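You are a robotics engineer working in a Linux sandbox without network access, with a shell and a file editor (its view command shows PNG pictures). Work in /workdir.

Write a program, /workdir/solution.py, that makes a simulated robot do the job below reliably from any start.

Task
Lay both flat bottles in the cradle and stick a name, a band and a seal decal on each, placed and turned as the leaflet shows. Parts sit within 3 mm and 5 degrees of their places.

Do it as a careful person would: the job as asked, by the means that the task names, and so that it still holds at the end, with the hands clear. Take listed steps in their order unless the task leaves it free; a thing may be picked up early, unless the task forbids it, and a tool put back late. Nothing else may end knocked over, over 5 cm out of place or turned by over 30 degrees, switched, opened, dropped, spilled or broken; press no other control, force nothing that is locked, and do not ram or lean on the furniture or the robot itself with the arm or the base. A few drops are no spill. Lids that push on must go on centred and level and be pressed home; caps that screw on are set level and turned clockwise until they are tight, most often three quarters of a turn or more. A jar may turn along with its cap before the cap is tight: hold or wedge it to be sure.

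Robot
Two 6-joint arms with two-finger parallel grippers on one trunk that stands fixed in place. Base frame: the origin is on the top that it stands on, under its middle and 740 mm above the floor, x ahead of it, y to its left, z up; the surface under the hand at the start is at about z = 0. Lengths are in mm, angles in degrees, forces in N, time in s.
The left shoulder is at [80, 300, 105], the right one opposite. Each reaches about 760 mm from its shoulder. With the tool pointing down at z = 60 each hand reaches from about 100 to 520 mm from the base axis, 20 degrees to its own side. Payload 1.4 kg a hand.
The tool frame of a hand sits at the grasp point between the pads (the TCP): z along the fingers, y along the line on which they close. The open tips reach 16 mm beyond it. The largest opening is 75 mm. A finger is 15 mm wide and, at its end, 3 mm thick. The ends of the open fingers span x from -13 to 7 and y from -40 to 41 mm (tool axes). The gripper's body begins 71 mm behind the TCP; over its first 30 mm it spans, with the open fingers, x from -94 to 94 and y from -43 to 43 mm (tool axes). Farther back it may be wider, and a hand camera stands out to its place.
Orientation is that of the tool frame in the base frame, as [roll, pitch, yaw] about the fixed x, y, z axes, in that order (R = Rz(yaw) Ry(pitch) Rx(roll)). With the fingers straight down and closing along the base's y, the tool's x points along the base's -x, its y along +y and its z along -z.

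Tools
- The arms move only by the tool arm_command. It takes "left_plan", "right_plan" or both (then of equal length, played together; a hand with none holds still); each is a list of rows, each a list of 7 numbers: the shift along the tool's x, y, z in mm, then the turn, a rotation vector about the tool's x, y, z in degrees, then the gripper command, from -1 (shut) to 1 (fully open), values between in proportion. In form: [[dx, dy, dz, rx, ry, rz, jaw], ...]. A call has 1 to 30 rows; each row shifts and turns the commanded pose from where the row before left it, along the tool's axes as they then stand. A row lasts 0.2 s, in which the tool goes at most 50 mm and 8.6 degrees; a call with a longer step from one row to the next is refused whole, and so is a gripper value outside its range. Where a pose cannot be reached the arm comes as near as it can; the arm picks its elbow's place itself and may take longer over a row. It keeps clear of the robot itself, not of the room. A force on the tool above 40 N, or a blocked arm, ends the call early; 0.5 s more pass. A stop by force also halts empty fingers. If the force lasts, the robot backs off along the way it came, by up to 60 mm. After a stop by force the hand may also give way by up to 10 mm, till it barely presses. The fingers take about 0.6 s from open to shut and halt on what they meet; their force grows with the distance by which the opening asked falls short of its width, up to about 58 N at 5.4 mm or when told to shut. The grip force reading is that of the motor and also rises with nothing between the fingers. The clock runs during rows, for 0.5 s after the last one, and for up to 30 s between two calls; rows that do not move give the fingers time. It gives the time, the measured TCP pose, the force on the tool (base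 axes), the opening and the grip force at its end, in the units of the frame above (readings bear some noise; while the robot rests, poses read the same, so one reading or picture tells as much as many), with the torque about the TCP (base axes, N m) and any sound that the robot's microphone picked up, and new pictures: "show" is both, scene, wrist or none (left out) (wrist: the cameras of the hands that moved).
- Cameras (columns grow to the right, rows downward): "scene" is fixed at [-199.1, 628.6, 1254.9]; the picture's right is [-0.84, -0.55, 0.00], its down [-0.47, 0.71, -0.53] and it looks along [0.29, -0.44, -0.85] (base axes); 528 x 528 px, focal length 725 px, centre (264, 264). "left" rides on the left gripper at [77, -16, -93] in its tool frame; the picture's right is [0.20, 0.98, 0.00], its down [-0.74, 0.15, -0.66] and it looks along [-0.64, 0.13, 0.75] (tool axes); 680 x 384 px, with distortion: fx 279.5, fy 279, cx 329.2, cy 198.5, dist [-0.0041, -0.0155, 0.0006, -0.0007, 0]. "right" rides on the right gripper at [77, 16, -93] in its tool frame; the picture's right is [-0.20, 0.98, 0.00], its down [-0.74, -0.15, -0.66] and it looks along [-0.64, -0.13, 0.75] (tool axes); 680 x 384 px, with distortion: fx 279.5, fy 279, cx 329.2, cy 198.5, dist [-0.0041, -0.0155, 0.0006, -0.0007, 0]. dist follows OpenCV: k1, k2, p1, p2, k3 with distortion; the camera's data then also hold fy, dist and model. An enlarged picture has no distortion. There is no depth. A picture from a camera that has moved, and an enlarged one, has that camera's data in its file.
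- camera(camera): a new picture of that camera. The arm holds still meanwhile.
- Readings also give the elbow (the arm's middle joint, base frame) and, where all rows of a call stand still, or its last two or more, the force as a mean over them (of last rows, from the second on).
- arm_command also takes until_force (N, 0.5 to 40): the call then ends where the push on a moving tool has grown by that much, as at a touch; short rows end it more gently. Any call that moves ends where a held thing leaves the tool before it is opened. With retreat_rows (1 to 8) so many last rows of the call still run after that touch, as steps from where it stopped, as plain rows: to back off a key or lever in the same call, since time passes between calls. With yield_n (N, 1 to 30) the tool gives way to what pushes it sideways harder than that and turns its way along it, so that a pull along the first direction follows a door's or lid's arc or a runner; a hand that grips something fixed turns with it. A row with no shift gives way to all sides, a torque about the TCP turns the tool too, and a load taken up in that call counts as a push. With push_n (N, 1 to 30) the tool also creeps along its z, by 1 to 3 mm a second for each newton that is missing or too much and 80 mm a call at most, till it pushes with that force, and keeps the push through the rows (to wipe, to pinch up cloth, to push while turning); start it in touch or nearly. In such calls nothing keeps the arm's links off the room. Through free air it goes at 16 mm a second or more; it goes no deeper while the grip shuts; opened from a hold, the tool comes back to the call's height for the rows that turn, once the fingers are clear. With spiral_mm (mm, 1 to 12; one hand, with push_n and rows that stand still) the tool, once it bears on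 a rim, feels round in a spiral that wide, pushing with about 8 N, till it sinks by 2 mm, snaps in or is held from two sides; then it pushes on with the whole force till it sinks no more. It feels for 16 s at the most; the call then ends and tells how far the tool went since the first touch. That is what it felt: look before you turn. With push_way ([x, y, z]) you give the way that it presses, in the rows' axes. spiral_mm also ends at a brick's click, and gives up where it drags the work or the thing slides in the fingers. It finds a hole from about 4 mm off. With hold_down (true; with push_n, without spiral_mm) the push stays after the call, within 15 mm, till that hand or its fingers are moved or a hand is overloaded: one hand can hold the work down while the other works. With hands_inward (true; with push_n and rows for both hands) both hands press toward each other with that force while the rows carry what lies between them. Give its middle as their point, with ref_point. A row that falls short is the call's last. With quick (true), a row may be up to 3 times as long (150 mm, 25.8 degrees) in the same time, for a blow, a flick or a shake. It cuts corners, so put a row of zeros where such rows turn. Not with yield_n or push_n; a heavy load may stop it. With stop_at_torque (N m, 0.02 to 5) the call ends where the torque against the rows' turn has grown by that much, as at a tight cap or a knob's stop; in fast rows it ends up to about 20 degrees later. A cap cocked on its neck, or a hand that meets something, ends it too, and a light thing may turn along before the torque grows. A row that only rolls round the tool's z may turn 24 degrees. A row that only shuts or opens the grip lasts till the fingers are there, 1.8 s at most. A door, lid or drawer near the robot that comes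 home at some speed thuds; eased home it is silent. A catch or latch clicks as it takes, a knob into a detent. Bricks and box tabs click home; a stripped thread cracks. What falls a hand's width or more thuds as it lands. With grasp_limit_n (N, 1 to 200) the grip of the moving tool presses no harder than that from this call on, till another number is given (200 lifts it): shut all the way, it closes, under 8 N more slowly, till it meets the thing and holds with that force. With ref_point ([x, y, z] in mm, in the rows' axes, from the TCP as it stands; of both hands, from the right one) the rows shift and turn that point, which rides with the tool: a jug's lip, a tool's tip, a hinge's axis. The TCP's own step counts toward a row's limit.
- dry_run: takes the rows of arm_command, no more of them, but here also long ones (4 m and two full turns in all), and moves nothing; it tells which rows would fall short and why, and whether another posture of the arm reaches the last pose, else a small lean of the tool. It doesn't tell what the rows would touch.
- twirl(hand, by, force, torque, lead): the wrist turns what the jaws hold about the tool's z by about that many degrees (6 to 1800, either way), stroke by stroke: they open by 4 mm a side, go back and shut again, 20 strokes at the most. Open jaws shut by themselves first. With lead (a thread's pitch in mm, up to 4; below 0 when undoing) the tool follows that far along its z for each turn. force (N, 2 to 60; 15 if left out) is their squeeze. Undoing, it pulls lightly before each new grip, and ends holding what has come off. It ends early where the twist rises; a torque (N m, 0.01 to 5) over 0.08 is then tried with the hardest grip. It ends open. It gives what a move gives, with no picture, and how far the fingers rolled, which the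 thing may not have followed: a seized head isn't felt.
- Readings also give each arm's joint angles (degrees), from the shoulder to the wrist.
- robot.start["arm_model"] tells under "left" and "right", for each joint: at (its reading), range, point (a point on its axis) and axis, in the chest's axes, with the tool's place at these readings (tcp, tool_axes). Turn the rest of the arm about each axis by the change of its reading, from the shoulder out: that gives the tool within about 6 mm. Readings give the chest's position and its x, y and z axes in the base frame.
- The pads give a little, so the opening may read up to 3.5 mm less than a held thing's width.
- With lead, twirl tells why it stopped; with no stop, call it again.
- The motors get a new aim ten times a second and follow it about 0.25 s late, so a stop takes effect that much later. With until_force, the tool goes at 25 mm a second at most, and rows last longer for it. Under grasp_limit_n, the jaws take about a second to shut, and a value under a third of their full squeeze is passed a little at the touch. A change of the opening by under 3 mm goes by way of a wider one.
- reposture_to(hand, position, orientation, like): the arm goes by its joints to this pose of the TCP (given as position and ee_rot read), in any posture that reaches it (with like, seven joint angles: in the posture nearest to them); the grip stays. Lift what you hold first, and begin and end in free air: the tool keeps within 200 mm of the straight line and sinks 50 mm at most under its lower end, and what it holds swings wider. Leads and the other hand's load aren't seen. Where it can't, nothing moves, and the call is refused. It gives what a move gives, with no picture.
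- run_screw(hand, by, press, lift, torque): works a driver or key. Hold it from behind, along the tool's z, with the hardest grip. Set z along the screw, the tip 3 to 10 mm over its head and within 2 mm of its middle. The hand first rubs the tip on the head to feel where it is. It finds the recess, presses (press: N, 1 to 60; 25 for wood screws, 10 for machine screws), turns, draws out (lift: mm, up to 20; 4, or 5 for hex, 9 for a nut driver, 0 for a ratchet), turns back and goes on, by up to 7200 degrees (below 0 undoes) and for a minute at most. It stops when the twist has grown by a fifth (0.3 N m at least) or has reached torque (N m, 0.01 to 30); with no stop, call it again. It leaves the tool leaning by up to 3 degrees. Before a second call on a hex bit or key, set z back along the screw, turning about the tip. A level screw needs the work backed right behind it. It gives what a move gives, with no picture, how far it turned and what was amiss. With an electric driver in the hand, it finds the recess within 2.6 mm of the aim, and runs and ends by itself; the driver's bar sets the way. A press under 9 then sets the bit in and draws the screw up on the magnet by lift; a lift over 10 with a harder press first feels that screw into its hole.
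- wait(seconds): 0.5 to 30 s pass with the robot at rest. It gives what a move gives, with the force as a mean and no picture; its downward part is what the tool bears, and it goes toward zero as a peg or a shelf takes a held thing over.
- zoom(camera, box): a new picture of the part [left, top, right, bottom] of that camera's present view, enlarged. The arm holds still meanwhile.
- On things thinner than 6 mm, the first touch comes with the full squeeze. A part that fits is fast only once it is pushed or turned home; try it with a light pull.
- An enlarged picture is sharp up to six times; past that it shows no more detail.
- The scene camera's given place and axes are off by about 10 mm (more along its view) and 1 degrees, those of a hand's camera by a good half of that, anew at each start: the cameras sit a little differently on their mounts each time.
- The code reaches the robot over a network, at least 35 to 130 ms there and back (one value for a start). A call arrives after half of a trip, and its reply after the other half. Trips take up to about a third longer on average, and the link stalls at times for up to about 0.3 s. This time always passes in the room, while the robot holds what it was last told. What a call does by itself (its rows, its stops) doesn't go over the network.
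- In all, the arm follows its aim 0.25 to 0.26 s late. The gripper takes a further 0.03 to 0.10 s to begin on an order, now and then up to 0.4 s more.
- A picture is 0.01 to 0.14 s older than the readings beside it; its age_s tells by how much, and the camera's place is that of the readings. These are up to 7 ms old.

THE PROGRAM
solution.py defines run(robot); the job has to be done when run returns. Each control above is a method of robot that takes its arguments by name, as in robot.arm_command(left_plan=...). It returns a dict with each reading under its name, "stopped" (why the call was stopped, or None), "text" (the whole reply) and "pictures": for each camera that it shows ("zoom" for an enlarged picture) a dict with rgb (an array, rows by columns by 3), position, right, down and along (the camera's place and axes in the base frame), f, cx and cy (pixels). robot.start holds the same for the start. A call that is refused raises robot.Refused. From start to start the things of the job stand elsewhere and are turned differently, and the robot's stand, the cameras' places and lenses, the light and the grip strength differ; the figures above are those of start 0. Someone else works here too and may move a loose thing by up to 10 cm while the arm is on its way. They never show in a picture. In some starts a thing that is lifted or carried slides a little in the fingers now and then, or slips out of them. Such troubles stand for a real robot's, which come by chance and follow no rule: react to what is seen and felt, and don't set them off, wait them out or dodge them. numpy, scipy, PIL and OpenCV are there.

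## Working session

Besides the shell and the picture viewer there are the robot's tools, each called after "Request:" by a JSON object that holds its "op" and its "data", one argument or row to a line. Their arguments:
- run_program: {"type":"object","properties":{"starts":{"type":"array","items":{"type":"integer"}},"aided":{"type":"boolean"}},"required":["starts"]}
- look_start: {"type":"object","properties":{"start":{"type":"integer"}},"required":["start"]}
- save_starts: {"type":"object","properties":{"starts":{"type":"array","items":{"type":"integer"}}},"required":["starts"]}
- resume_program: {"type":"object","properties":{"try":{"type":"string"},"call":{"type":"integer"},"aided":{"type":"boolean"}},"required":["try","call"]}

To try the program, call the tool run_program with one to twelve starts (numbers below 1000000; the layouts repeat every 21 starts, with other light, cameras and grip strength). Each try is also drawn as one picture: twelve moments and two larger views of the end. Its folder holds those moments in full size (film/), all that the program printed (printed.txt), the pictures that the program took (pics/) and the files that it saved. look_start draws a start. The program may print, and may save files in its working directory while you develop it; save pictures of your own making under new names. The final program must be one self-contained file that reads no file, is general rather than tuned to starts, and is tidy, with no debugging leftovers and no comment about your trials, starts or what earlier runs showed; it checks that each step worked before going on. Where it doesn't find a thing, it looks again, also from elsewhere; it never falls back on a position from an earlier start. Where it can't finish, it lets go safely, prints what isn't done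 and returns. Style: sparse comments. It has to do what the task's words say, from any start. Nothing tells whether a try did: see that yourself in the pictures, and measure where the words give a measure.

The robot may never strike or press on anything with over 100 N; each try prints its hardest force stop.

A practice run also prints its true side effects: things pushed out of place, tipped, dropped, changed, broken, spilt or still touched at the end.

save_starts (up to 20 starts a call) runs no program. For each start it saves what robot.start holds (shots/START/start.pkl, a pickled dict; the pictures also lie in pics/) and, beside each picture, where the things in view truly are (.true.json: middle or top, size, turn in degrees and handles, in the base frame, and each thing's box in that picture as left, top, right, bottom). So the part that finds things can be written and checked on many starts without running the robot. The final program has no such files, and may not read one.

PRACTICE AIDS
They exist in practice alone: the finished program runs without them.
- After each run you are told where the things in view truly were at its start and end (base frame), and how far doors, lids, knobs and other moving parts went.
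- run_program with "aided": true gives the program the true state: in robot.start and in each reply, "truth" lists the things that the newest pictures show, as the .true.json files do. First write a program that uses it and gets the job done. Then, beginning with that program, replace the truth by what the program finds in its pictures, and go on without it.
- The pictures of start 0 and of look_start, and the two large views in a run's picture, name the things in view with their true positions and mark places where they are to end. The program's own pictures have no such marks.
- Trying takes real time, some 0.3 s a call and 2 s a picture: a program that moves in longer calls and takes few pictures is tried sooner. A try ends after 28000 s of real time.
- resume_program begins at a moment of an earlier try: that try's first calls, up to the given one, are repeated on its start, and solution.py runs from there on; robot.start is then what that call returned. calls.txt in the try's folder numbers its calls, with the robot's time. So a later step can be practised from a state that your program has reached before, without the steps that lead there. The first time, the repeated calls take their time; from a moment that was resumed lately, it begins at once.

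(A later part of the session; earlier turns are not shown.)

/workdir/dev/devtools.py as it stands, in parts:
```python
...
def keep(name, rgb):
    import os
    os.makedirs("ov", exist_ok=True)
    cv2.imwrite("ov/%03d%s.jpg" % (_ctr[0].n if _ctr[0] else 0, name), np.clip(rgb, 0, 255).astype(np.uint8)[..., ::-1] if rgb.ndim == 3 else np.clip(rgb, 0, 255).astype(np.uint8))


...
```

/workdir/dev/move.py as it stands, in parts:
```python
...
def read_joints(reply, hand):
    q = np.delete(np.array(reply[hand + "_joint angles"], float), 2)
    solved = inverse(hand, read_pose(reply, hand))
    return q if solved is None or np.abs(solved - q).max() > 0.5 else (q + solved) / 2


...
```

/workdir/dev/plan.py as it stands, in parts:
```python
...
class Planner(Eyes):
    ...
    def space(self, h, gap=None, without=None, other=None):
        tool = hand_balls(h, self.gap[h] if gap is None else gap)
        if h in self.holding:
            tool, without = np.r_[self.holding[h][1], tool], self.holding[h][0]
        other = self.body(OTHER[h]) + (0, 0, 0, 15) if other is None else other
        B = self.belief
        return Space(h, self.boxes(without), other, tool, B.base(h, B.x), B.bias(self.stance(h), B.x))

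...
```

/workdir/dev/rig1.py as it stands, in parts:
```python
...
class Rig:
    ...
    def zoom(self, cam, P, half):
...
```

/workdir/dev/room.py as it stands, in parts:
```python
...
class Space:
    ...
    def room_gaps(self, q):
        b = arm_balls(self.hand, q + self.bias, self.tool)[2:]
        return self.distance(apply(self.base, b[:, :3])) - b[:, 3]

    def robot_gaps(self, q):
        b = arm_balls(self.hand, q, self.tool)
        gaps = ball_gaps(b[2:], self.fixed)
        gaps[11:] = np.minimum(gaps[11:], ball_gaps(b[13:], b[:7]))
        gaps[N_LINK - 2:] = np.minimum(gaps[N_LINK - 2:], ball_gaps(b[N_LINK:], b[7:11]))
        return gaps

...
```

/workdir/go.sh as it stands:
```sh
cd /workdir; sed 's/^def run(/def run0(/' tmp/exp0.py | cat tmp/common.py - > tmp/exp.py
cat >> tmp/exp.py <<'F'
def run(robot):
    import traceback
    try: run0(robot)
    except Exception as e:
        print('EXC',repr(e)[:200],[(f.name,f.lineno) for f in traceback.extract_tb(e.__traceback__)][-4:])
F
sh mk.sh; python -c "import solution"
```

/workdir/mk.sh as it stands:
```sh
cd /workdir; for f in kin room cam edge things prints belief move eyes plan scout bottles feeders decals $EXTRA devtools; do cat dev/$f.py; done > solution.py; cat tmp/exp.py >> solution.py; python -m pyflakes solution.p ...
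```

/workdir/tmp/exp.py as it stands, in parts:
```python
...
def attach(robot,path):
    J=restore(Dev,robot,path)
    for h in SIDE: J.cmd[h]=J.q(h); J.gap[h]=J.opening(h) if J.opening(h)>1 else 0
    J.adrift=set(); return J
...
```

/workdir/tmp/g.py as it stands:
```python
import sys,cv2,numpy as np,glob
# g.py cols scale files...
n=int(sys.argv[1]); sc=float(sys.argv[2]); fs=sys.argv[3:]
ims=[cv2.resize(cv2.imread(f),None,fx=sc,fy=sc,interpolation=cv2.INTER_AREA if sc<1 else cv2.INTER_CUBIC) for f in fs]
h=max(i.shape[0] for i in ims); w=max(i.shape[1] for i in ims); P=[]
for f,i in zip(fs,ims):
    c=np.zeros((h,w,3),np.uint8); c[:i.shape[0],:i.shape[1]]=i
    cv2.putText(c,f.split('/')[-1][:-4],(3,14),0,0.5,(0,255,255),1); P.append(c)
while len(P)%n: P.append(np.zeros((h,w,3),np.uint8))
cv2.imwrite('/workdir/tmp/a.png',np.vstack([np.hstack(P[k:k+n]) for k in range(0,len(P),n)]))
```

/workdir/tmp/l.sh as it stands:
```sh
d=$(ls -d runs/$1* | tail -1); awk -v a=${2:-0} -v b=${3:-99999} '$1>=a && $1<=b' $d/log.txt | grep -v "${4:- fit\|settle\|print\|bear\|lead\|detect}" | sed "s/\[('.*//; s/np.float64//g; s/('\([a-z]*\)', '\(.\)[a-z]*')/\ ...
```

```bash
cd /workdir; grep "settle\|stopped\|lead\|grasp\|nudge\|Pinch\|better" runs/061_start3/log.txt | awk '$1<700' | cut -c1-130 | sed 's/  */ /g'
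```

```text
49 grasp (0.0, Grasp(hand='left', flip=0, lean=0, along=-10))
52 settle 0 [-0.2 -0.1 0.7 0.2 -0.2 -0.2]
55 settle 1 [ 0.4 1.3 0.4 0.4 -0. -0.1]
57 settle 0 [-0.3 -0.1 -0. 0.3 0.2 0.4]
60 settle 1 [-0.2 0.4 0.7 0.2 -0. -0.2]
62 stopped: stopped in row 7 (left hand): the held thing left the tool; the commanded pose is now the measured one
73 grasp (0.0, Grasp(hand='left', flip=0, lean=0, along=-10))
76 settle 0 [ 0.4 0.5 1.1 0.3 -0.2 -0.1]
80 settle 2 [-0.5 0. -0.9 0.2 0.7 0.2]
82 settle 0 [ 0.5 0.7 -0.6 0.1 -0. 0.1]
85 settle 1 [ 0.3 0.7 0.5 -0. 0.1 0. ]
96 settle 5 [-0.1 -0.8 1.7 0.2 -0.2 -0.3]
103 settle 5 [-0.5 0.3 1. 0.4 0.1 0.2]
110 settle 5 [-0.4 -0.2 2.2 0.5 -0.5 0.2]
116 settle 4 [-0.3 0.3 -0.5 0.4 -0.1 0.1]
123 grasp (0.0, Grasp(hand='right', flip=0, lean=0, along=-10))
128 settle 2 [-0.2 -0.7 -0.4 -0.3 -0.6 0.3]
133 settle 3 [ 0.2 -1.3 -1. -0.3 -0.5 -0.1]
138 settle 3 [-1.5 -1. -0.7 -0.1 -0.8 0.3]
144 settle 4 [-0.7 -1.4 -1.5 -0.2 -1.2 -0.1]
152 settle 2 [-0.9 -0.3 0.8 0.4 -0.2 -0.5]
158 settle 4 [-0.2 0.2 0.6 1. -0.6 0.4]
165 settle 5 [-2. 0.4 0.2 1.4 0.2 -0.2]
172 settle 5 [-1.8 -0. -1.2 0.9 -0.5 -0.3]
176 grasp (0.0, Grasp(hand='right', flip=0, lean=0, along=-10))
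180 settle 1 [ 0.2 1. -0.4 0.8 -0.5 0.2]
184 settle 2 [-1. -0.2 -0.6 0.8 -0.5 0. ]
187 settle 1 [-0.2 0.2 -1.3 0.6 -0.3 0.1]
190 settle 1 [-0.3 0.7 -0.8 0.9 -0.6 0.2]
197 settle 1 [-1.6 0.6 -0.2 0.8 0.2 0.2]
204 settle 5 [-0.6 0.1 0.5 0.6 0.3 -0.4]
211 settle 5 [-1.7 0.3 0.2 0.8 -0.5 -0.5]
218 settle 5 [-1.7 0.4 -0.6 1. -0.2 -0.3]
225 nudge left [ 39.5 -50. ] 21 -23.77903125302003 [152.9 165.82] 1.7601004877772646
230 settle 0 [-1.1 -0.8 -0.6 0.1 0.5 0.2]
233 settle 1 [ 0.5 0.1 0.2 -0.3 0.3 -0.3]
233 lead [-17.8 -1.8 0.2 -0.2 0.3 -3.7] [ 0.1 0.2 0.2 -0.2 -0.2 0.4] [-0.2, 0.3, 0.6]
234 lead [-14. 2.1 3.6 0.3 2. -1.5] [ 1. -0.5 1.1 1.6 -1. -0.2] [4.2, -0.3, 0.4]
235 lead [-23.8 3. 2.6 0.6 3. -3.9] [ 1.2 -0.4 1.5 3.9 -2.3 -0.5] [6.8, 0.4, 0.5]
236 lead [-23. 2.8 4.4 0.7 5.2 -0.1] [ 1.9 -0.2 2.1 7.6 -4.9 -0.3] [10.6, 0.5, -0.6]
237 lead [-8.7 2.7 2.4 0.3 3. 1. ] [ 1.3 0.3 2.1 9.6 -6.4 -0.1] [10.4, -0.2, 0.0]
238 lead [-6.5 3.1 1.5 0.9 1.9 0.5] [ 1.1 0.6 2.1 11.3 -6.8 0.2] [9.7, 1.2, -0.9]
239 lead [ 0.2 1.9 -1.6 0.8 -0.1 -0.1] [ 1.1 0.8 2.1 11.3 -6. 0.3] [8.7, -1.0, -0.4]
243 nudge left [26. 65.] 23 -9.917817153939716 [159.52 146.14] -11.4305345597119
248 settle 1 [-0.1 1.2 0.1 -0. -0.2 -0.1]
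251 settle 1 [ 0.5 -0.6 0.1 0.1 -0.3 0.1]
251 lead [ 9.1 -18.6 0.1 0.1 -0.3 -4.8] [ 0.2 0. 0.3 -0.4 -0.6 0.3] [0.1, 0.4, -0.5]
252 lead [ 3.7 -11.9 3.9 -1.2 -1.1 -2.3] [ 0.5 0.1 -0.4 -1. -2. 1.3] [-0.9, 2.3, -0.6]
253 lead [ 10.2 -21.5 5.2 -3.4 0. -4.4] [ 0.8 0.3 -0.6 -1. -5.5 1.8] [-1.0, 7.5, -0.9]
254 lead [ 4.9 -17.9 7. -5. -0.5 0.5] [ 1.6 0.7 -1. -1.8 -10.6 2.8] [-2.3, 12.6, 0.9]
255 lead [-2.4 -6. 3.9 -2. 0.6 0.7] [ 1.5 0.3 -0.8 -1.1 -12.4 3.3] [-1.3, 10.5, -2.4]
256 lead [-4.4 -0.3 1.1 -0.2 0.7 -0.1] [ 1.3 -0. -0.5 -0.2 -12.6 3.1] [0.3, 11.0, -1.9]
257 lead [-4.6 1.2 0.1 0.4 0.7 -0.2] [ 1.2 -0.3 -0.2 0.6 -12.1 2.8] [1.8, 10.1, -1.5]
262 nudge left [ 7. 65.] 29 12.660045257742809 [160.16 129.74] -16.305561580391103
267 settle 1 [ 1.1 0.9 -0.1 0.5 -0.8 -0.2]
270 settle 1 [ 0.2 -0.8 0.2 -0.1 -0.2 0.1]
270 lead [ 4.3 -17.5 0.2 -0.1 -0.2 -2.9] [ 0.1 -0.3 0.3 -0.4 -0.7 0.2] [1.3, 0.8, 0.7]
271 lead [ -3. -10.1 2.4 -1. 0.6 -2.9] [ 0.9 0.7 -0.3 -0.1 -1.7 0.6] [-0.5, 3.4, 0.0]
272 lead [ -0.9 -18.3 5. -2.6 1. -3.3] [ 1.6 0.3 -0. 1.1 -4.2 0.7] [0.5, 5.6, 0.0]
273 lead [ -6.8 -16.6 8.6 -5.2 1.7 0.1] [ 2. 0.4 0.2 2.3 -9.4 1. ] [0.6, 10.7, -0.9]
274 lead [ -6.2 -10.7 6.5 -3.9 1.3 0. ] [ 1.8 0.2 0.5 3.5 -13. 0.6] [2.7, 13.0, -0.7]
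275 lead [-5.2 2.7 -2.1 1.1 1. -0.2] [ 1.8 0.1 0.7 4.4 -11.8 0.5] [4.0, 11.3, -0.5]
276 lead [-4.3 2.2 -2.2 1. 0.8 -0.2] [ 1.9 0. 1. 4.9 -10.8 0.5] [3.6, 11.2, -0.5]
281 nudge right [ 39.5 -50. ] 29 23.125238106388835 [138.44 134.17] -26.228538920704867
289 settle 3 [-2.9 -2.1 -5.1 -0.8 -0.1 -0.1]
294 settle 3 [-2.5 -2.4 -4. -0.3 -0.6 0. ]
294 lead [-23.7 -0.6 -4. -0.3 -0.6 -5.4] [ 0.1 -0.3 2.2 -1.4 -1. 0.2] [-0.4, -0.5, 1.9]
295 lead [-19.1 -9.9 -7.5 -2.7 2.7 -3. ] [ 1. -1.4 1.5 -1. -2. 1. ] [3.6, 1.1, 0.3]
296 lead [-31. -6.9 -5.3 -2.4 3.6 -5.2] [ 1.8 -0.5 2.4 1.1 -3.8 1.5] [5.4, 0.5, 1.5]
297 lead [-29. -6.5 -4.2 -2.4 5.3 -1.4] [ 3.3 -0.4 2.2 2.7 -7.3 2.1] [9.3, -0.1, 2.6]
298 lead [-1. -0.5 -1.9 0.2 1.6 -0.4] [ 2.6 0.1 2.5 2.6 -8.8 1.8] [8.7, -2.0, 0.9]
302 better place 19.186637757028166 Hold(hand='left', end=1, tilt=55) (array([290. , 183.76]), -24.000000000000004)
309 settle 2 [ 0.2 -0.4 -0. -0.3 0.3 -0.6]
312 settle 1 [ 0.8 -0.4 1.1 -0.3 -0.1 0.2]
315 settle 1 [-0. -0.6 -0.3 -0.1 -0.5 -0.3]
316 lead [13.5 4.7 3. -0. -0. 0.3] [ 0.2 -0.1 0.3 -0.4 -0.5 0.3] [-0.9, 1.6, 1.0]
317 lead [12.1 4.2 2. 0.5 -1.4 1.1] [-1. 0.3 -1.5 -0.3 0. 0.2] [-5.4, -5.8, -4.3]
318 lead [22.3 5.7 2.6 1. -0.4 2.6] [-1.3 -0.4 -2.4 -0.2 0.3 2.6] [-5.5, -5.1, -6.7]
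319 lead [14.4 -1.7 1.8 -0.7 -1.9 2.4] [-1.9 -0.5 -3.1 -1.8 -0.9 4.1] [-8.5, -7.2, -9.6]
320 lead [23.1 -0.2 1.8 -1.2 -1.6 1.7] [-1.5 -0.7 -3.4 -3.4 -2.6 5.3] [-7.3, -3.7, -9.3]
321 lead [ 9.5 -3.4 1.8 -1.6 -1.7 1.3] [-1.8 -0.6 -3.1 -4.8 -4.5 5.6] [-8.7, -2.8, -7.0]
322 lead [21.2 1.1 2. -1.4 -1.4 1.3] [-1.8 -0.6 -3.3 -6. -6.1 5.9] [-10.8, -1.9, -8.0]
323 lead [ 3.6 -0.7 2.3 -0.6 -0.2 0.2] [-1.8 -0.2 -3.4 -5.6 -6.6 5.6] [-11.4, -3.3, -6.6]
324 lead [14.2 3.4 2.4 -0.5 0. 0.6] [-1.7 -0.4 -3.6 -5.2 -7. 5.7] [-8.6, -2.1, -9.0]
325 lead [ 0.9 1.4 2.4 -0. 0.3 -0.3] [-1.8 -0. -3.6 -4.1 -6.8 5.1] [-9.9, -2.4, -8.4]
325 lead [14.4 6.1 2.4 -0. 0.3 -0. ] [-1.8 -0. -3.6 -4.1 -6.8 5.1] [-9.9, -2.4, -8.4]
326 lead [ 3.3 1.6 1.7 0.5 -1. -1.1] [-1.4 -0.1 -3. -3.5 -6. 4.3] [-8.7, -3.5, -7.6]
327 lead [14.2 5.8 1.8 0.5 -0.4 -0.1] [-1.2 -0.5 -3.3 -3.1 -5.4 4.2] [-7.7, -2.8, -9.0]
328 lead [ 4. 2.6 1.9 0.5 -0.4 0.8] [-1.5 -0.8 -2.9 -2.8 -5. 4.7] [-7.9, -3.3, -8.9]
329 lead [15.5 6.2 1.7 0.3 -0.3 1. ] [-1.8 -1.3 -3. -2.7 -4.8 5.2] [-8.0, -3.6, -9.4]
330 lead [-0.3 -1.3 1.6 -0.2 0.5 -0.2] [-1.4 -1.1 -2.9 -2. -4.8 5.1] [-7.9, -4.2, -9.7]
330 lead [13.1 3.4 1.6 -0.2 0.5 0.1] [-1.4 -1.1 -2.9 -2. -4.8 5.1] [-7.9, -4.2, -9.7]
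331 lead [ 7.5 1.5 1.1 -0.2 -1.1 0.4] [-1.6 -0.7 -3.1 -2.2 -5. 5. ] [-8.5, -3.7, -8.6]
332 lead [16.4 4.6 0.9 -0.4 -1.2 0.7] [-1.8 -1.2 -2.8 -3. -5.6 4.9] [-9.8, -4.6, -10.1]
333 lead [ 0.7 -1.3 1.6 -0.1 0.4 0.1] [-1.4 -1. -3.1 -2.4 -5.7 5.2] [-9.8, -2.9, -10.5]
333 lead [14.2 3.4 1.6 -0.1 0.4 0.4] [-1.4 -1. -3.1 -2.4 -5.7 5.2] [-9.8, -2.9, -10.5]
334 lead [ 8. 1.8 0.7 0. -1.3 0.5] [-1.6 -0.7 -2.8 -2.9 -5.8 5.3] [-8.0, -3.1, -6.6]
335 lead [ 5.9 0.8 0.9 -0. -1.4 0.5] [-1.7 -0.9 -3.2 -3.7 -6.1 5.5] [-7.9, -4.7, -7.2]
336 lead [ 0. -1. 1.5 0.1 -0.2 0.1] [-1.4 -1.3 -3.1 -3.6 -6. 5.7] [-9.9, -3.1, -7.2]
341 better place -23.82 None False
343 better place 35.85703404681746 Hold(hand='right', end=-1, tilt=55) (array([ 310. , -237.36]), -36.0)
352 settle 3 [-1.6 -2.1 -1.9 -0.6 -0.5 0.3]
354 settle 0 [-1.6 14.7 7.7 5.4 0.3 -0.7]
356 settle 0 [ 4. 22.2 15. 8.5 -1.4 -0.8]
361 stopped: stopped in row 2 (right hand): the force on the tool passed its limit at 45 N (the readings are from after the stop);
372 ('name', 'left') 5.86 Pinch(hand='left', flip=0, skew=0, pick=50, lay=65)
381 settle 4 [ 0.8 1.3 2.5 1.4 -0.9 2. ]
387 settle 4 [-3.1 -4.6 -0.9 0.3 0.6 0.6]
396 settle 7 [-0.3 0.8 0.2 1. 0.2 1. ]
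402 settle 4 [-1.7 -0.8 -0.3 1.1 0.1 1.1]
414 settle 3 [-1.7 -2.3 -0. 1.4 -0. 1. ]
419 settle 3 [-1.8 -0.2 -0.3 1.3 -0.4 0.6]
427 settle 6 [-0.4 -0.2 0.2 1.1 0.5 0.9]
437 settle 6 [-3. -0.4 -0.8 0.9 -0.3 0.7]
447 settle 6 [-2.1 -4.1 -0.4 0.8 0.6 0.2]
457 settle 6 [-1.2 -2.9 1.2 1.2 -0.4 0. ]
467 settle 6 [-3. -2.3 0.6 0.9 0.3 1. ]
477 settle 6 [-1.8 -1.6 0.2 1.5 -0.3 0.8]
487 settle 6 [-2.7 -1.1 -1.8 1.4 -0.3 0.5]
494 settle 3 [-0.6 -0. -0. 1.1 0.4 0.6]
504 settle 6 [-1.6 -1.2 -1.1 1.3 -0.1 0.9]
514 settle 6 [-1.2 1.3 -0.2 1.9 -0.5 0.9]
552 ('name', 'right') 9.76 Pinch(hand='right', flip=1, skew=0, pick=50, lay=70)
557 settle 1 [-0. 0.4 0.8 -0.2 0.1 -0.2]
559 settle 0 [ 1.1 0. 0.1 -0.1 0.1 -0.2]
562 settle 1 [ 0.2 0. 0.4 0.4 0.1 -0.1]
566 settle 2 [-0. -0.2 -0.1 0.1 -0.2 -0.2]
575 settle 0 [-0.6 -0.3 0.7 0.1 0.1 0.1]
577 settle 0 [-0.2 -0.6 0.3 -0. 0.1 0.1]
579 settle 0 [-0.1 -0.2 -0.1 -0.1 0.2 -0.1]
617 ('band', 'left') 0.16 Pinch(hand='left', flip=0, skew=0, pick=50, lay=50)
627 settle 4 [-0.8 1.9 0. 2. -0. 1.7]
633 settle 4 [-2.9 -6.1 -0.4 -0.7 0.3 -0.2]
643 settle 8 [-2.1 -3.4 0.5 1.2 -0.1 -0.8]
649 settle 4 [-0.9 1.1 -0.3 1. 0.2 1.2]
661 settle 3 [-3.1 -0.9 -1. 0.8 -1. 0.7]
666 settle 3 [-3.7 0. -1.2 0.8 0.1 1.2]
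674 settle 6 [-2.3 -0.1 -1.7 1. 0.1 1.8]
684 settle 6 [-2.6 -0.1 -2.3 1.4 -1.3 1.1]
694 settle 6 [-2.9 -0.5 -1.6 0.9 -1. 1.2]
```

```bash
cd /workdir; python tmp/g.py 2 1.25 runs/061_start3/ov/516.jpg runs/061_start3/ov/520.jpg runs/061_start3/ov/766.jpg runs/061_start8/ov/617.jpg; ls runs/061_start3/pics | head -5; ls runs/061_start3/pics | wc -l
```

```text
000_left.json
000_left.png
000_right.json
000_right.png
000_scene.json
940
```

View /workdir/tmp/a.png

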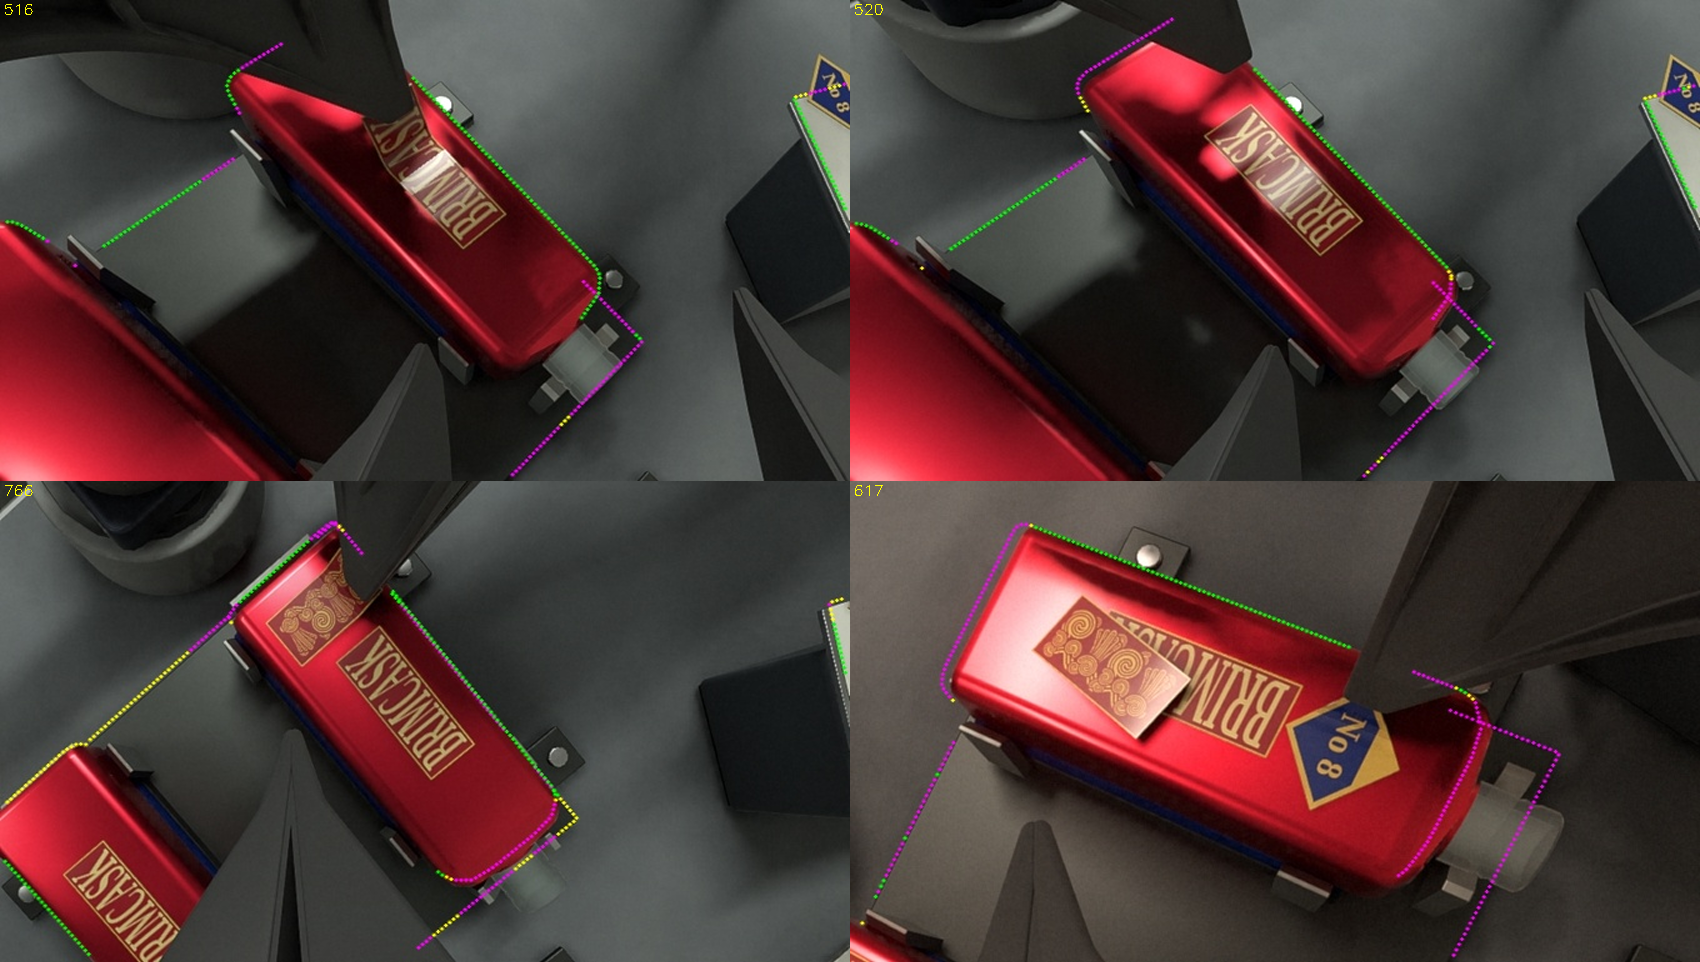

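```bash
cd /workdir; sh tmp/l.sh 061_start3 341 366 "zzz" | cut -c1-170; ls runs/061_start3/ov/3[45]*; python tmp/g.py 2 1.1 runs/061_start3/ov/343.jpg runs/061_start3/ov/34[6-9].jpg runs/061_start3/ov/35*.jpg
```

```text
341 fit {feeder-l: [165, 193]} 0.2
341 effort left 6.180000000000001 [286.31 183.95 -24.32]
341 better place -23.82 None False
343 fit {('cradle',): [20, 90], feeder-r: [180, 201], bottle-l: [1, 1], bottle-r: [44, 46]} 1.6
343 fit {feeder-r: [178, 201], bottle-r: [45, 46]} 1.3
343 effort right 81.74614340553114 [ 279.95 -212.36 -25.33]
343 better place 35.85703404681746 Hold(hand='right', end=-1, tilt=55) (array([ 310. , -237.36]), -36.0)
348 fit {('cradle',): [4, 55], feeder-r: [31, 149], bottle-r: [3, 3]} 1.0
348 fit {feeder-r: [76, 151]} 2.3
352 settle 3 [-1.6 -2.1 -1.9 -0.6 -0.5 0.3]
353 fit {('cradle',): [2, 54], feeder-r: [77, 151], bottle-r: [8, 8]} 2.8
353 fit {feeder-r: [78, 153]} 1.3
354 settle 0 [-1.6 14.7 7.7 5.4 0.3 -0.7]
355 fit {('cradle',): [1, 35], feeder-r: [80, 123]} 1.3
355 fit {feeder-r: [80, 124]} 1.3
356 settle 0 [ 4. 22.2 15. 8.5 -1.4 -0.8]
361 stopped: stopped in row 2 (right hand): the force on the tool passed its limit at 45 N (the readings are from after the stop); the commanded pose is now the
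366 CHECKPOINT feeders 366 t 561.7
runs/061_start3/ov/341.jpg
runs/061_start3/ov/343.jpg
runs/061_start3/ov/348.jpg
runs/061_start3/ov/353.jpg
runs/061_start3/ov/355.jpg
```

View /workdir/tmp/a.png

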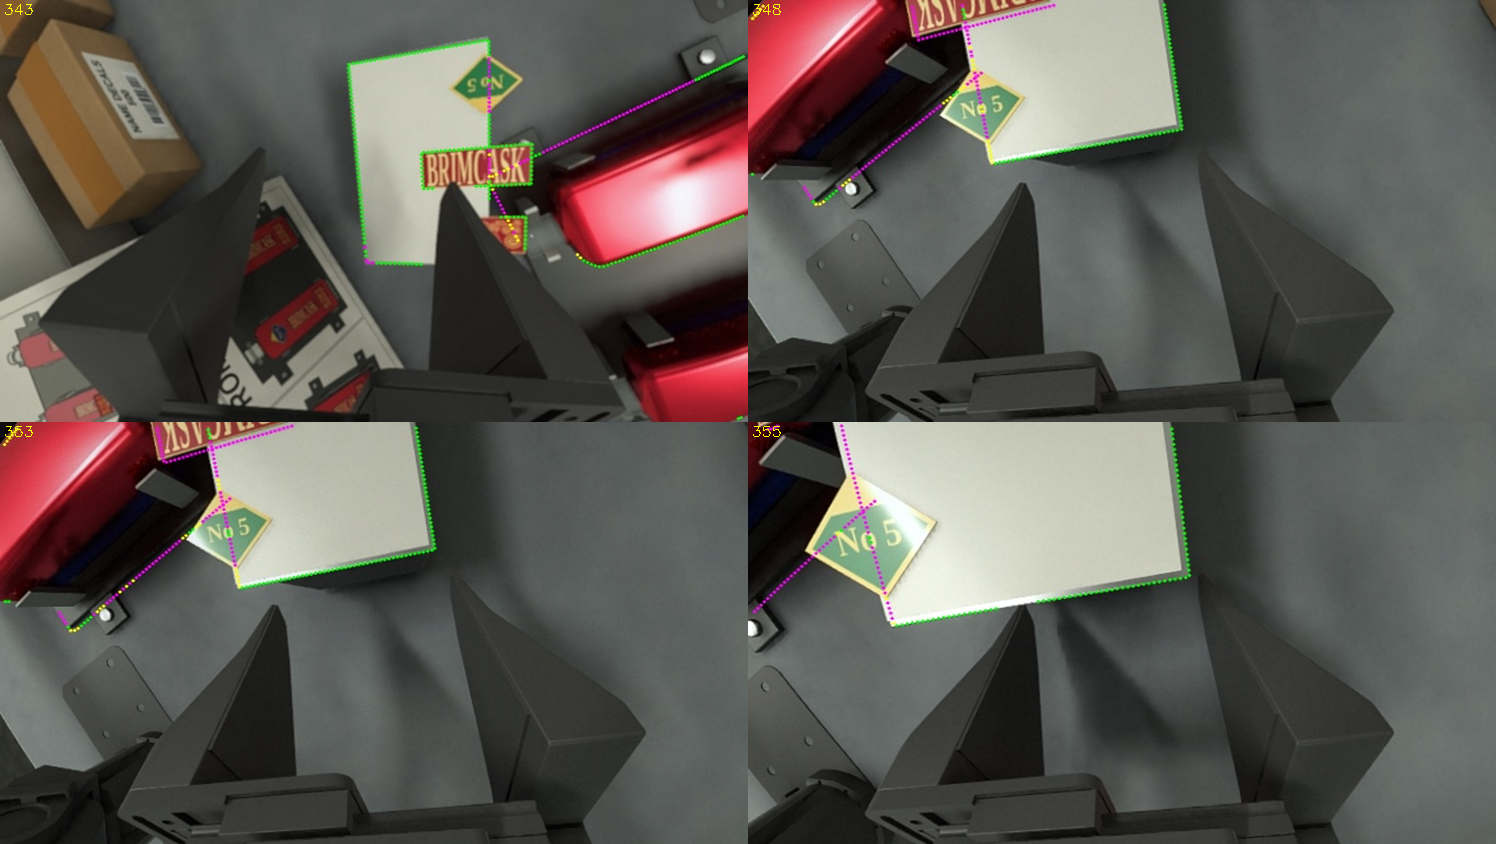

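```bash
cd /workdir; sed -n '344,368p' runs/061_start3/calls.txt | tr '\n' ';'; cat > tmp/exp0.py <<'E'
def run(robot):
    r=robot.start; print(r['text'][:1500])
    q=read_joints(r,'right'); print(q)
    p=robot.zoom(camera='scene',box=[250,80,500,330])['pictures']['zoom']; keep('side_scene',p['rgb'])
    J=attach(robot,'/workdir/runs/061_start3/feeders.pkl')
    sp=J.space('right',75,('feeder','right')); print(sp.robot_gaps(q).round(), sp.room_gaps(q).round())
E
sh go.sh
```

```text
344 535.3 s arm_command;345 536.2 s arm_command;346 537.4 s arm_command;347 540.8 s arm_command;348 540.9 s camera;349 542.3 s arm_command;350 543.3 s arm_command;351 544.2 s arm_command;352 545.2 s arm_command;353 545.3 s camera;354 548.5 s arm_command;355 548.5 s camera;356 550.8 s arm_command;357 552.0 s arm_command;358 553.1 s arm_command;359 554.4 s arm_command;360 555.2 s arm_command;361 556.6 s arm_command;362 558.0 s arm_command;363 559.2 s arm_command;364 560.6 s arm_command;365 561.7 s wait;366 567.4 s arm_command;367 568.2 s reposture_to;368 568.2 s camera;
```

Request:
{"op": "resume_program", "data": {
  "try": "061_start3",
  "call": 356,
  "aided": true
}}

```text
start 3: the program ran to its end; ended at 551 s after 1 calls; force stops 0; side effects: dc feed is still touched; picture: runs/074_start3/film.png
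truly, at the start (base frame, mm): flat red bottle middle [280.0, 294.0, 17.0], turned -98.0 degrees; band decal middle [129.0, 201.0, 75.0], turned 9.0 degrees; name decal middle [142.0, 161.0, 75.0], turned -81.0 degrees; blue seal decal middle [143.0, 116.0, 75.0], turned 9.0 degrees; flat red bottle middle [299.0, -386.0, 17.0], turned -103.0 degrees; band decal middle [274.0, -153.0, 75.0], turned -24.0 degrees; name decal middle [263.0, -193.0, 75.0], turned -114.0 degrees; green seal decal middle [239.0, -231.0, 75.0], turned -24.0 degrees; decal feeder middle [291.0, -209.0, 38.0], turned -114.0 degrees; name decal carton middle [560.0, -390.0, 35.0], turned -87.0 degrees; decal feeder middle [174.0, 163.0, 38.0], turned -81.0 degrees; decal squeegee middle [315.0, -60.0, 30.0], turned -90.0 degrees; leaflet middle [502.0, -46.0, 133.0], turned -86.0 degrees; seal decal carton middle [550.0, -565.0, 35.0], turned -95.0 degrees
truly, at the end (base frame, mm): flat red bottle middle [169.0, 8.0, 43.0], turned -90.0 degrees; band decal middle [273.0, 245.0, 75.0], turned -23.0 degrees; name decal middle [262.0, 205.0, 75.0], turned -113.0 degrees; blue seal decal middle [239.0, 166.0, 75.0], turned -23.0 degrees; flat red bottle middle [169.0, -128.0, 43.0], turned -90.0 degrees; band decal middle [275.0, -153.0, 75.0], turned -24.0 degrees; name decal middle [263.0, -193.0, 75.0], turned -114.0 degrees; green seal decal middle [239.0, -231.0, 75.0], turned -24.0 degrees; decal feeder middle [292.0, -209.0, 38.0], turned -114.0 degrees; decal squeegee middle [315.0, -60.0, 30.0], turned -90.0 degrees; name decal carton middle [560.0, -390.0, 35.0], turned -87.0 degrees; leaflet middle [502.0, -46.0, 133.0], turned -86.0 degrees; seal decal carton middle [550.0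, -565.0, 35.0], turned -95.0 degrees; decal feeder middle [291.0, 189.0, 38.0], turned -113.0 degrees
t: 550.8
left_position: [245.7, 518.7, 288.3]
left_ee_rot: [-179.2, 40.2, -129.8]
left_ft_force: [0.7, -0.3, 0.6]
left_moment: [0.0, -0.02, -0.01]
left_finger_gap: 74.9
left_gripper_force: 0.0
left_joint angles: [-50.1, -14.2, 0.0, 84.5, 69.5, 89.3, 0.1]
left_elbow: [31.2, 265.9, 361.1]
right_position: [269.8, -288.2, 25.6]
right_ee_rot: [176.4, -25.7, 67.6]
right_ft_force: [-4.1, -11.2, 0.4]
right_moment: [-0.14, 0.05, 0.45]
right_finger_gap: 74.9
right_gripper_force: 0.1
right_joint angles: [-29.0, -12.1, 0.0, 147.7, 43.6, 64.1, 84.4]
right_elbow: [29.1, -283.0, 363.0]
right joints allow a turn about the tool's z of: [20.0, -230.0]
chest position: [-0.2, 0.0, 105.0]
chest axes: [[1.0, 0.0, 0.0], [0.0, 1.0, 0.0], [0.0, 0.0, 1.0]]
[-29.01 -12.07 147.68  43.59  64.09  84.39]
[248. 255. 253. 250. 242. 235. 292. 338. 361. 380. 393. 145. 149. 174.  93.  90.  90. 141. 112.  83. 139. 110.  80. 140. 111.  82. 144. 116.  88. 107. 120. 135. 150.
 161. 165.  75. 163.  74. 164.  75. 168.  82. 167.  84. 172.  92. 174. 101. 177. 105. 181. 115. 188. 124. 195. 131.] [119. 166. 198. 231. 258. 282. 297. 299. 275. 241. 187. 162. 120. 120. 121.  95.  70.  49.  47.  46.  60.  59.  58.  71.  70.  69.  82.  81.  80.  67. 126. 132. 137.
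 126.  40.  37.  43.  40.  56.  52.  68.  64.  41.  37.  54.  50.  33.  30.  39.  36.  26.  23.  18.  15.  12.   9.]
```

```bash
cd /workdir; d=$(ls -d runs/* | tail -1); cat $d/printed.txt; python tmp/g.py 1 1.5 $d/ov/*side*
```

```text
t: 550.8
left_position: [245.7, 518.7, 288.3]
left_ee_rot: [-179.2, 40.2, -129.8]
left_ft_force: [0.7, -0.3, 0.6]
left_moment: [0.0, -0.02, -0.01]
left_finger_gap: 74.9
left_gripper_force: 0.0
left_joint angles: [-50.1, -14.2, 0.0, 84.5, 69.5, 89.3, 0.1]
left_elbow: [31.2, 265.9, 361.1]
right_position: [269.8, -288.2, 25.6]
right_ee_rot: [176.4, -25.7, 67.6]
right_ft_force: [-4.1, -11.2, 0.4]
right_moment: [-0.14, 0.05, 0.45]
right_finger_gap: 74.9
right_gripper_force: 0.1
right_joint angles: [-29.0, -12.1, 0.0, 147.7, 43.6, 64.1, 84.4]
right_elbow: [29.1, -283.0, 363.0]
right joints allow a turn about the tool's z of: [20.0, -230.0]
chest position: [-0.2, 0.0, 105.0]
chest axes: [[1.0, 0.0, 0.0], [0.0, 1.0, 0.0], [0.0, 0.0, 1.0]]
[-29.01 -12.07 147.68  43.59  64.09  84.39]
[248. 255. 253. 250. 242. 235. 292. 338. 361. 380. 393. 145. 149. 174.  93.  90.  90. 141. 112.  83. 139. 110.  80. 140. 111.  82. 144. 116.  88. 107. 120. 135. 150.
 161. 165.  75. 163.  74. 164.  75. 168.  82. 167.  84. 172.  92. 174. 101. 177. 105. 181. 115. 188. 124. 195. 131.] [119. 166. 198. 231. 258. 282. 297. 299. 275. 241. 187. 162. 120. 120. 121.  95.  70.  49.  47.  46.  60.  59.  58.  71.  70.  69.  82.  81.  80.  67. 126. 132. 137.
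 126.  40.  37.  43.  40.  56.  52.  68.  64.  41.  37.  54.  50.  33.  30.  39.  36.  26.  23.  18.  15.  12.   9.]
```

View /workdir/tmp/a.png

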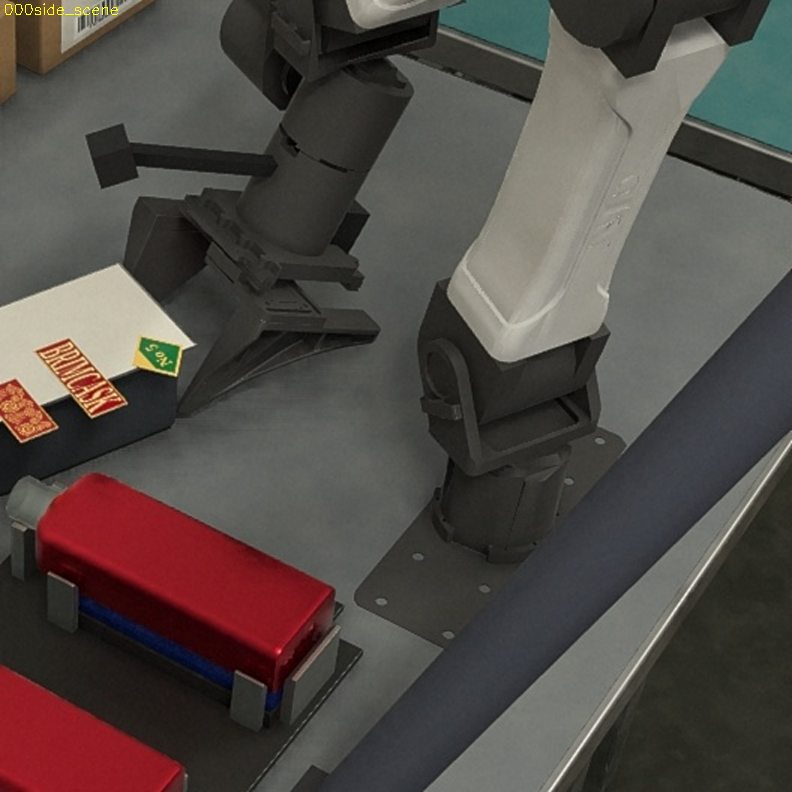

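```bash
cd /workdir; sh tmp/l.sh 061_start3 1984 2042 " fit\|print\|detect" | cut -c1-150; grep "measure" runs/061_start3/log.txt | awk '$1>1984 && $1<2030' | sed 's/.*true//' | cut -c1-200;  ls runs/061_start3/ov/ | awk '$1+0>1986 && $1+0<2030' | tr '\n' ' '
```

```text
1984 CHECKPOINT sealleft 1984 t 2588.2
1986 seat error right [ 0.67 1.29 0. -0.93]
1989 measure r seal-r 0.96 [-0.06 -0.37 0.1 ] 1.0 true None 
1989 seal-r 36.575693629162984 Pinch(hand='right', flip=1, skew=0, pick=50, lay=80)
1996 settle 3 [ 0.5 -0.2 0.1 -0.7 0.1 -0.3]
2002 settle 4 [ 1.5 0. -0.3 0.1 0. -0.2]
2010 settle 6 [ 0.6 0. -0.2 -0. 0.9 -0.3]
2016 settle 4 [ 1.4 -1. -0.3 0.1 0.6 -0.5]
2018 stand [-2.98 6.29] 6.728990858905892
2020 measure r seal-r 0.14 [0. 0. 0.] 0.0 true None 
2021 lookout 139.39208870444776
2025 settle 2 [ 0.6 0.1 0.1 -0.6 0.5 -0.2]
2028 settle 1 [ 0.7 -0.4 -0.3 -0.5 0.8 0. ]
2036 settle 6 [ 1.8 -0.3 -0.5 -0.3 0.8 -0.1]
2038 measure r seal-r 0.15 [0. 0. 0.] 0.0 true None 
2038 lookout 289.85174009649336
2039 measure r seal-r 0.19 [0. 0. 0.] 0.0 true None 
2039 lookout inf
2040 measure r seal-r 0.24 [0. 0. 0.] 0.0 true None 
2040 lookout 114.0673091339712
2042 TROUBLE seal-r the decal can't be seen on the bottle
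 None [('blue seal ', [200.0, 8.0, 60.0], -90.0, 0), ('green seal', [245.0, -217.0, 75.0], -28.0, 0)]
 None [('blue seal ', [200.0, 8.0, 60.0], -90.0, 0), ('green seal', [243.0, -214.0, 87.0], 144.0, 95)]
1988.jpg 1989match.jpg 1992.jpg 1997.jpg 2003.jpg 2022.jpg 2026.jpg 
```

```bash
cd /workdir; ls runs/061_start3/pics | tail -130 | head -40 | tr '\n' ' '; sed -n '2003,2026p' runs/061_start3/calls.txt | tr '\n' ';'; python tmp/g.py 2 1.1 runs/061_start3/ov/{1997,2003,2022,2026}.jpg
```

```text
644_right.json 644_right.png 664_right.json 664_right.png 666_right.json 666_right.png 667_zoom.json 667_zoom.png 669_right.json 669_right.png 670_zoom.json 670_zoom.png 676_left.json 676_left.png 682_left.json 682_left.png 688_left.json 688_left.png 707_zoom.json 707_zoom.png 710_right.json 710_right.png 711_left.json 711_left.png 716_left.json 716_left.png 723_left.json 723_left.png 731_zoom.json 731_zoom.png 733_left.json 733_left.png 741_zoom.json 741_zoom.png 743_left.json 743_left.png 751_zoom.json 751_zoom.png 753_left.json 753_left.png 2003 2614.3 s arm_command;2004 2615.2 s arm_command;2005 2616.2 s arm_command;2006 2617.2 s arm_command;2007 2618.2 s arm_command;2008 2619.1 s arm_command;2009 2620.1 s arm_command;2010 2621.7 s arm_command;2011 2623.0 s arm_command;2012 2624.0 s arm_command;2013 2625.0 s arm_command;2014 2625.9 s arm_command;2015 2627.0 s arm_command;2016 2628.0 s arm_command;2017 2628.7 s arm_command;2018 2632.3 s arm_command;2019 2632.4 s zoom;2020 2635.8 s arm_command;2021 2637.0 s camera;2022 2638.8 s arm_command;2023 2639.8 s arm_command;2024 2640.8 s arm_command;2025 2640.8 s camera;2026 2642.2 s arm_command;
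```

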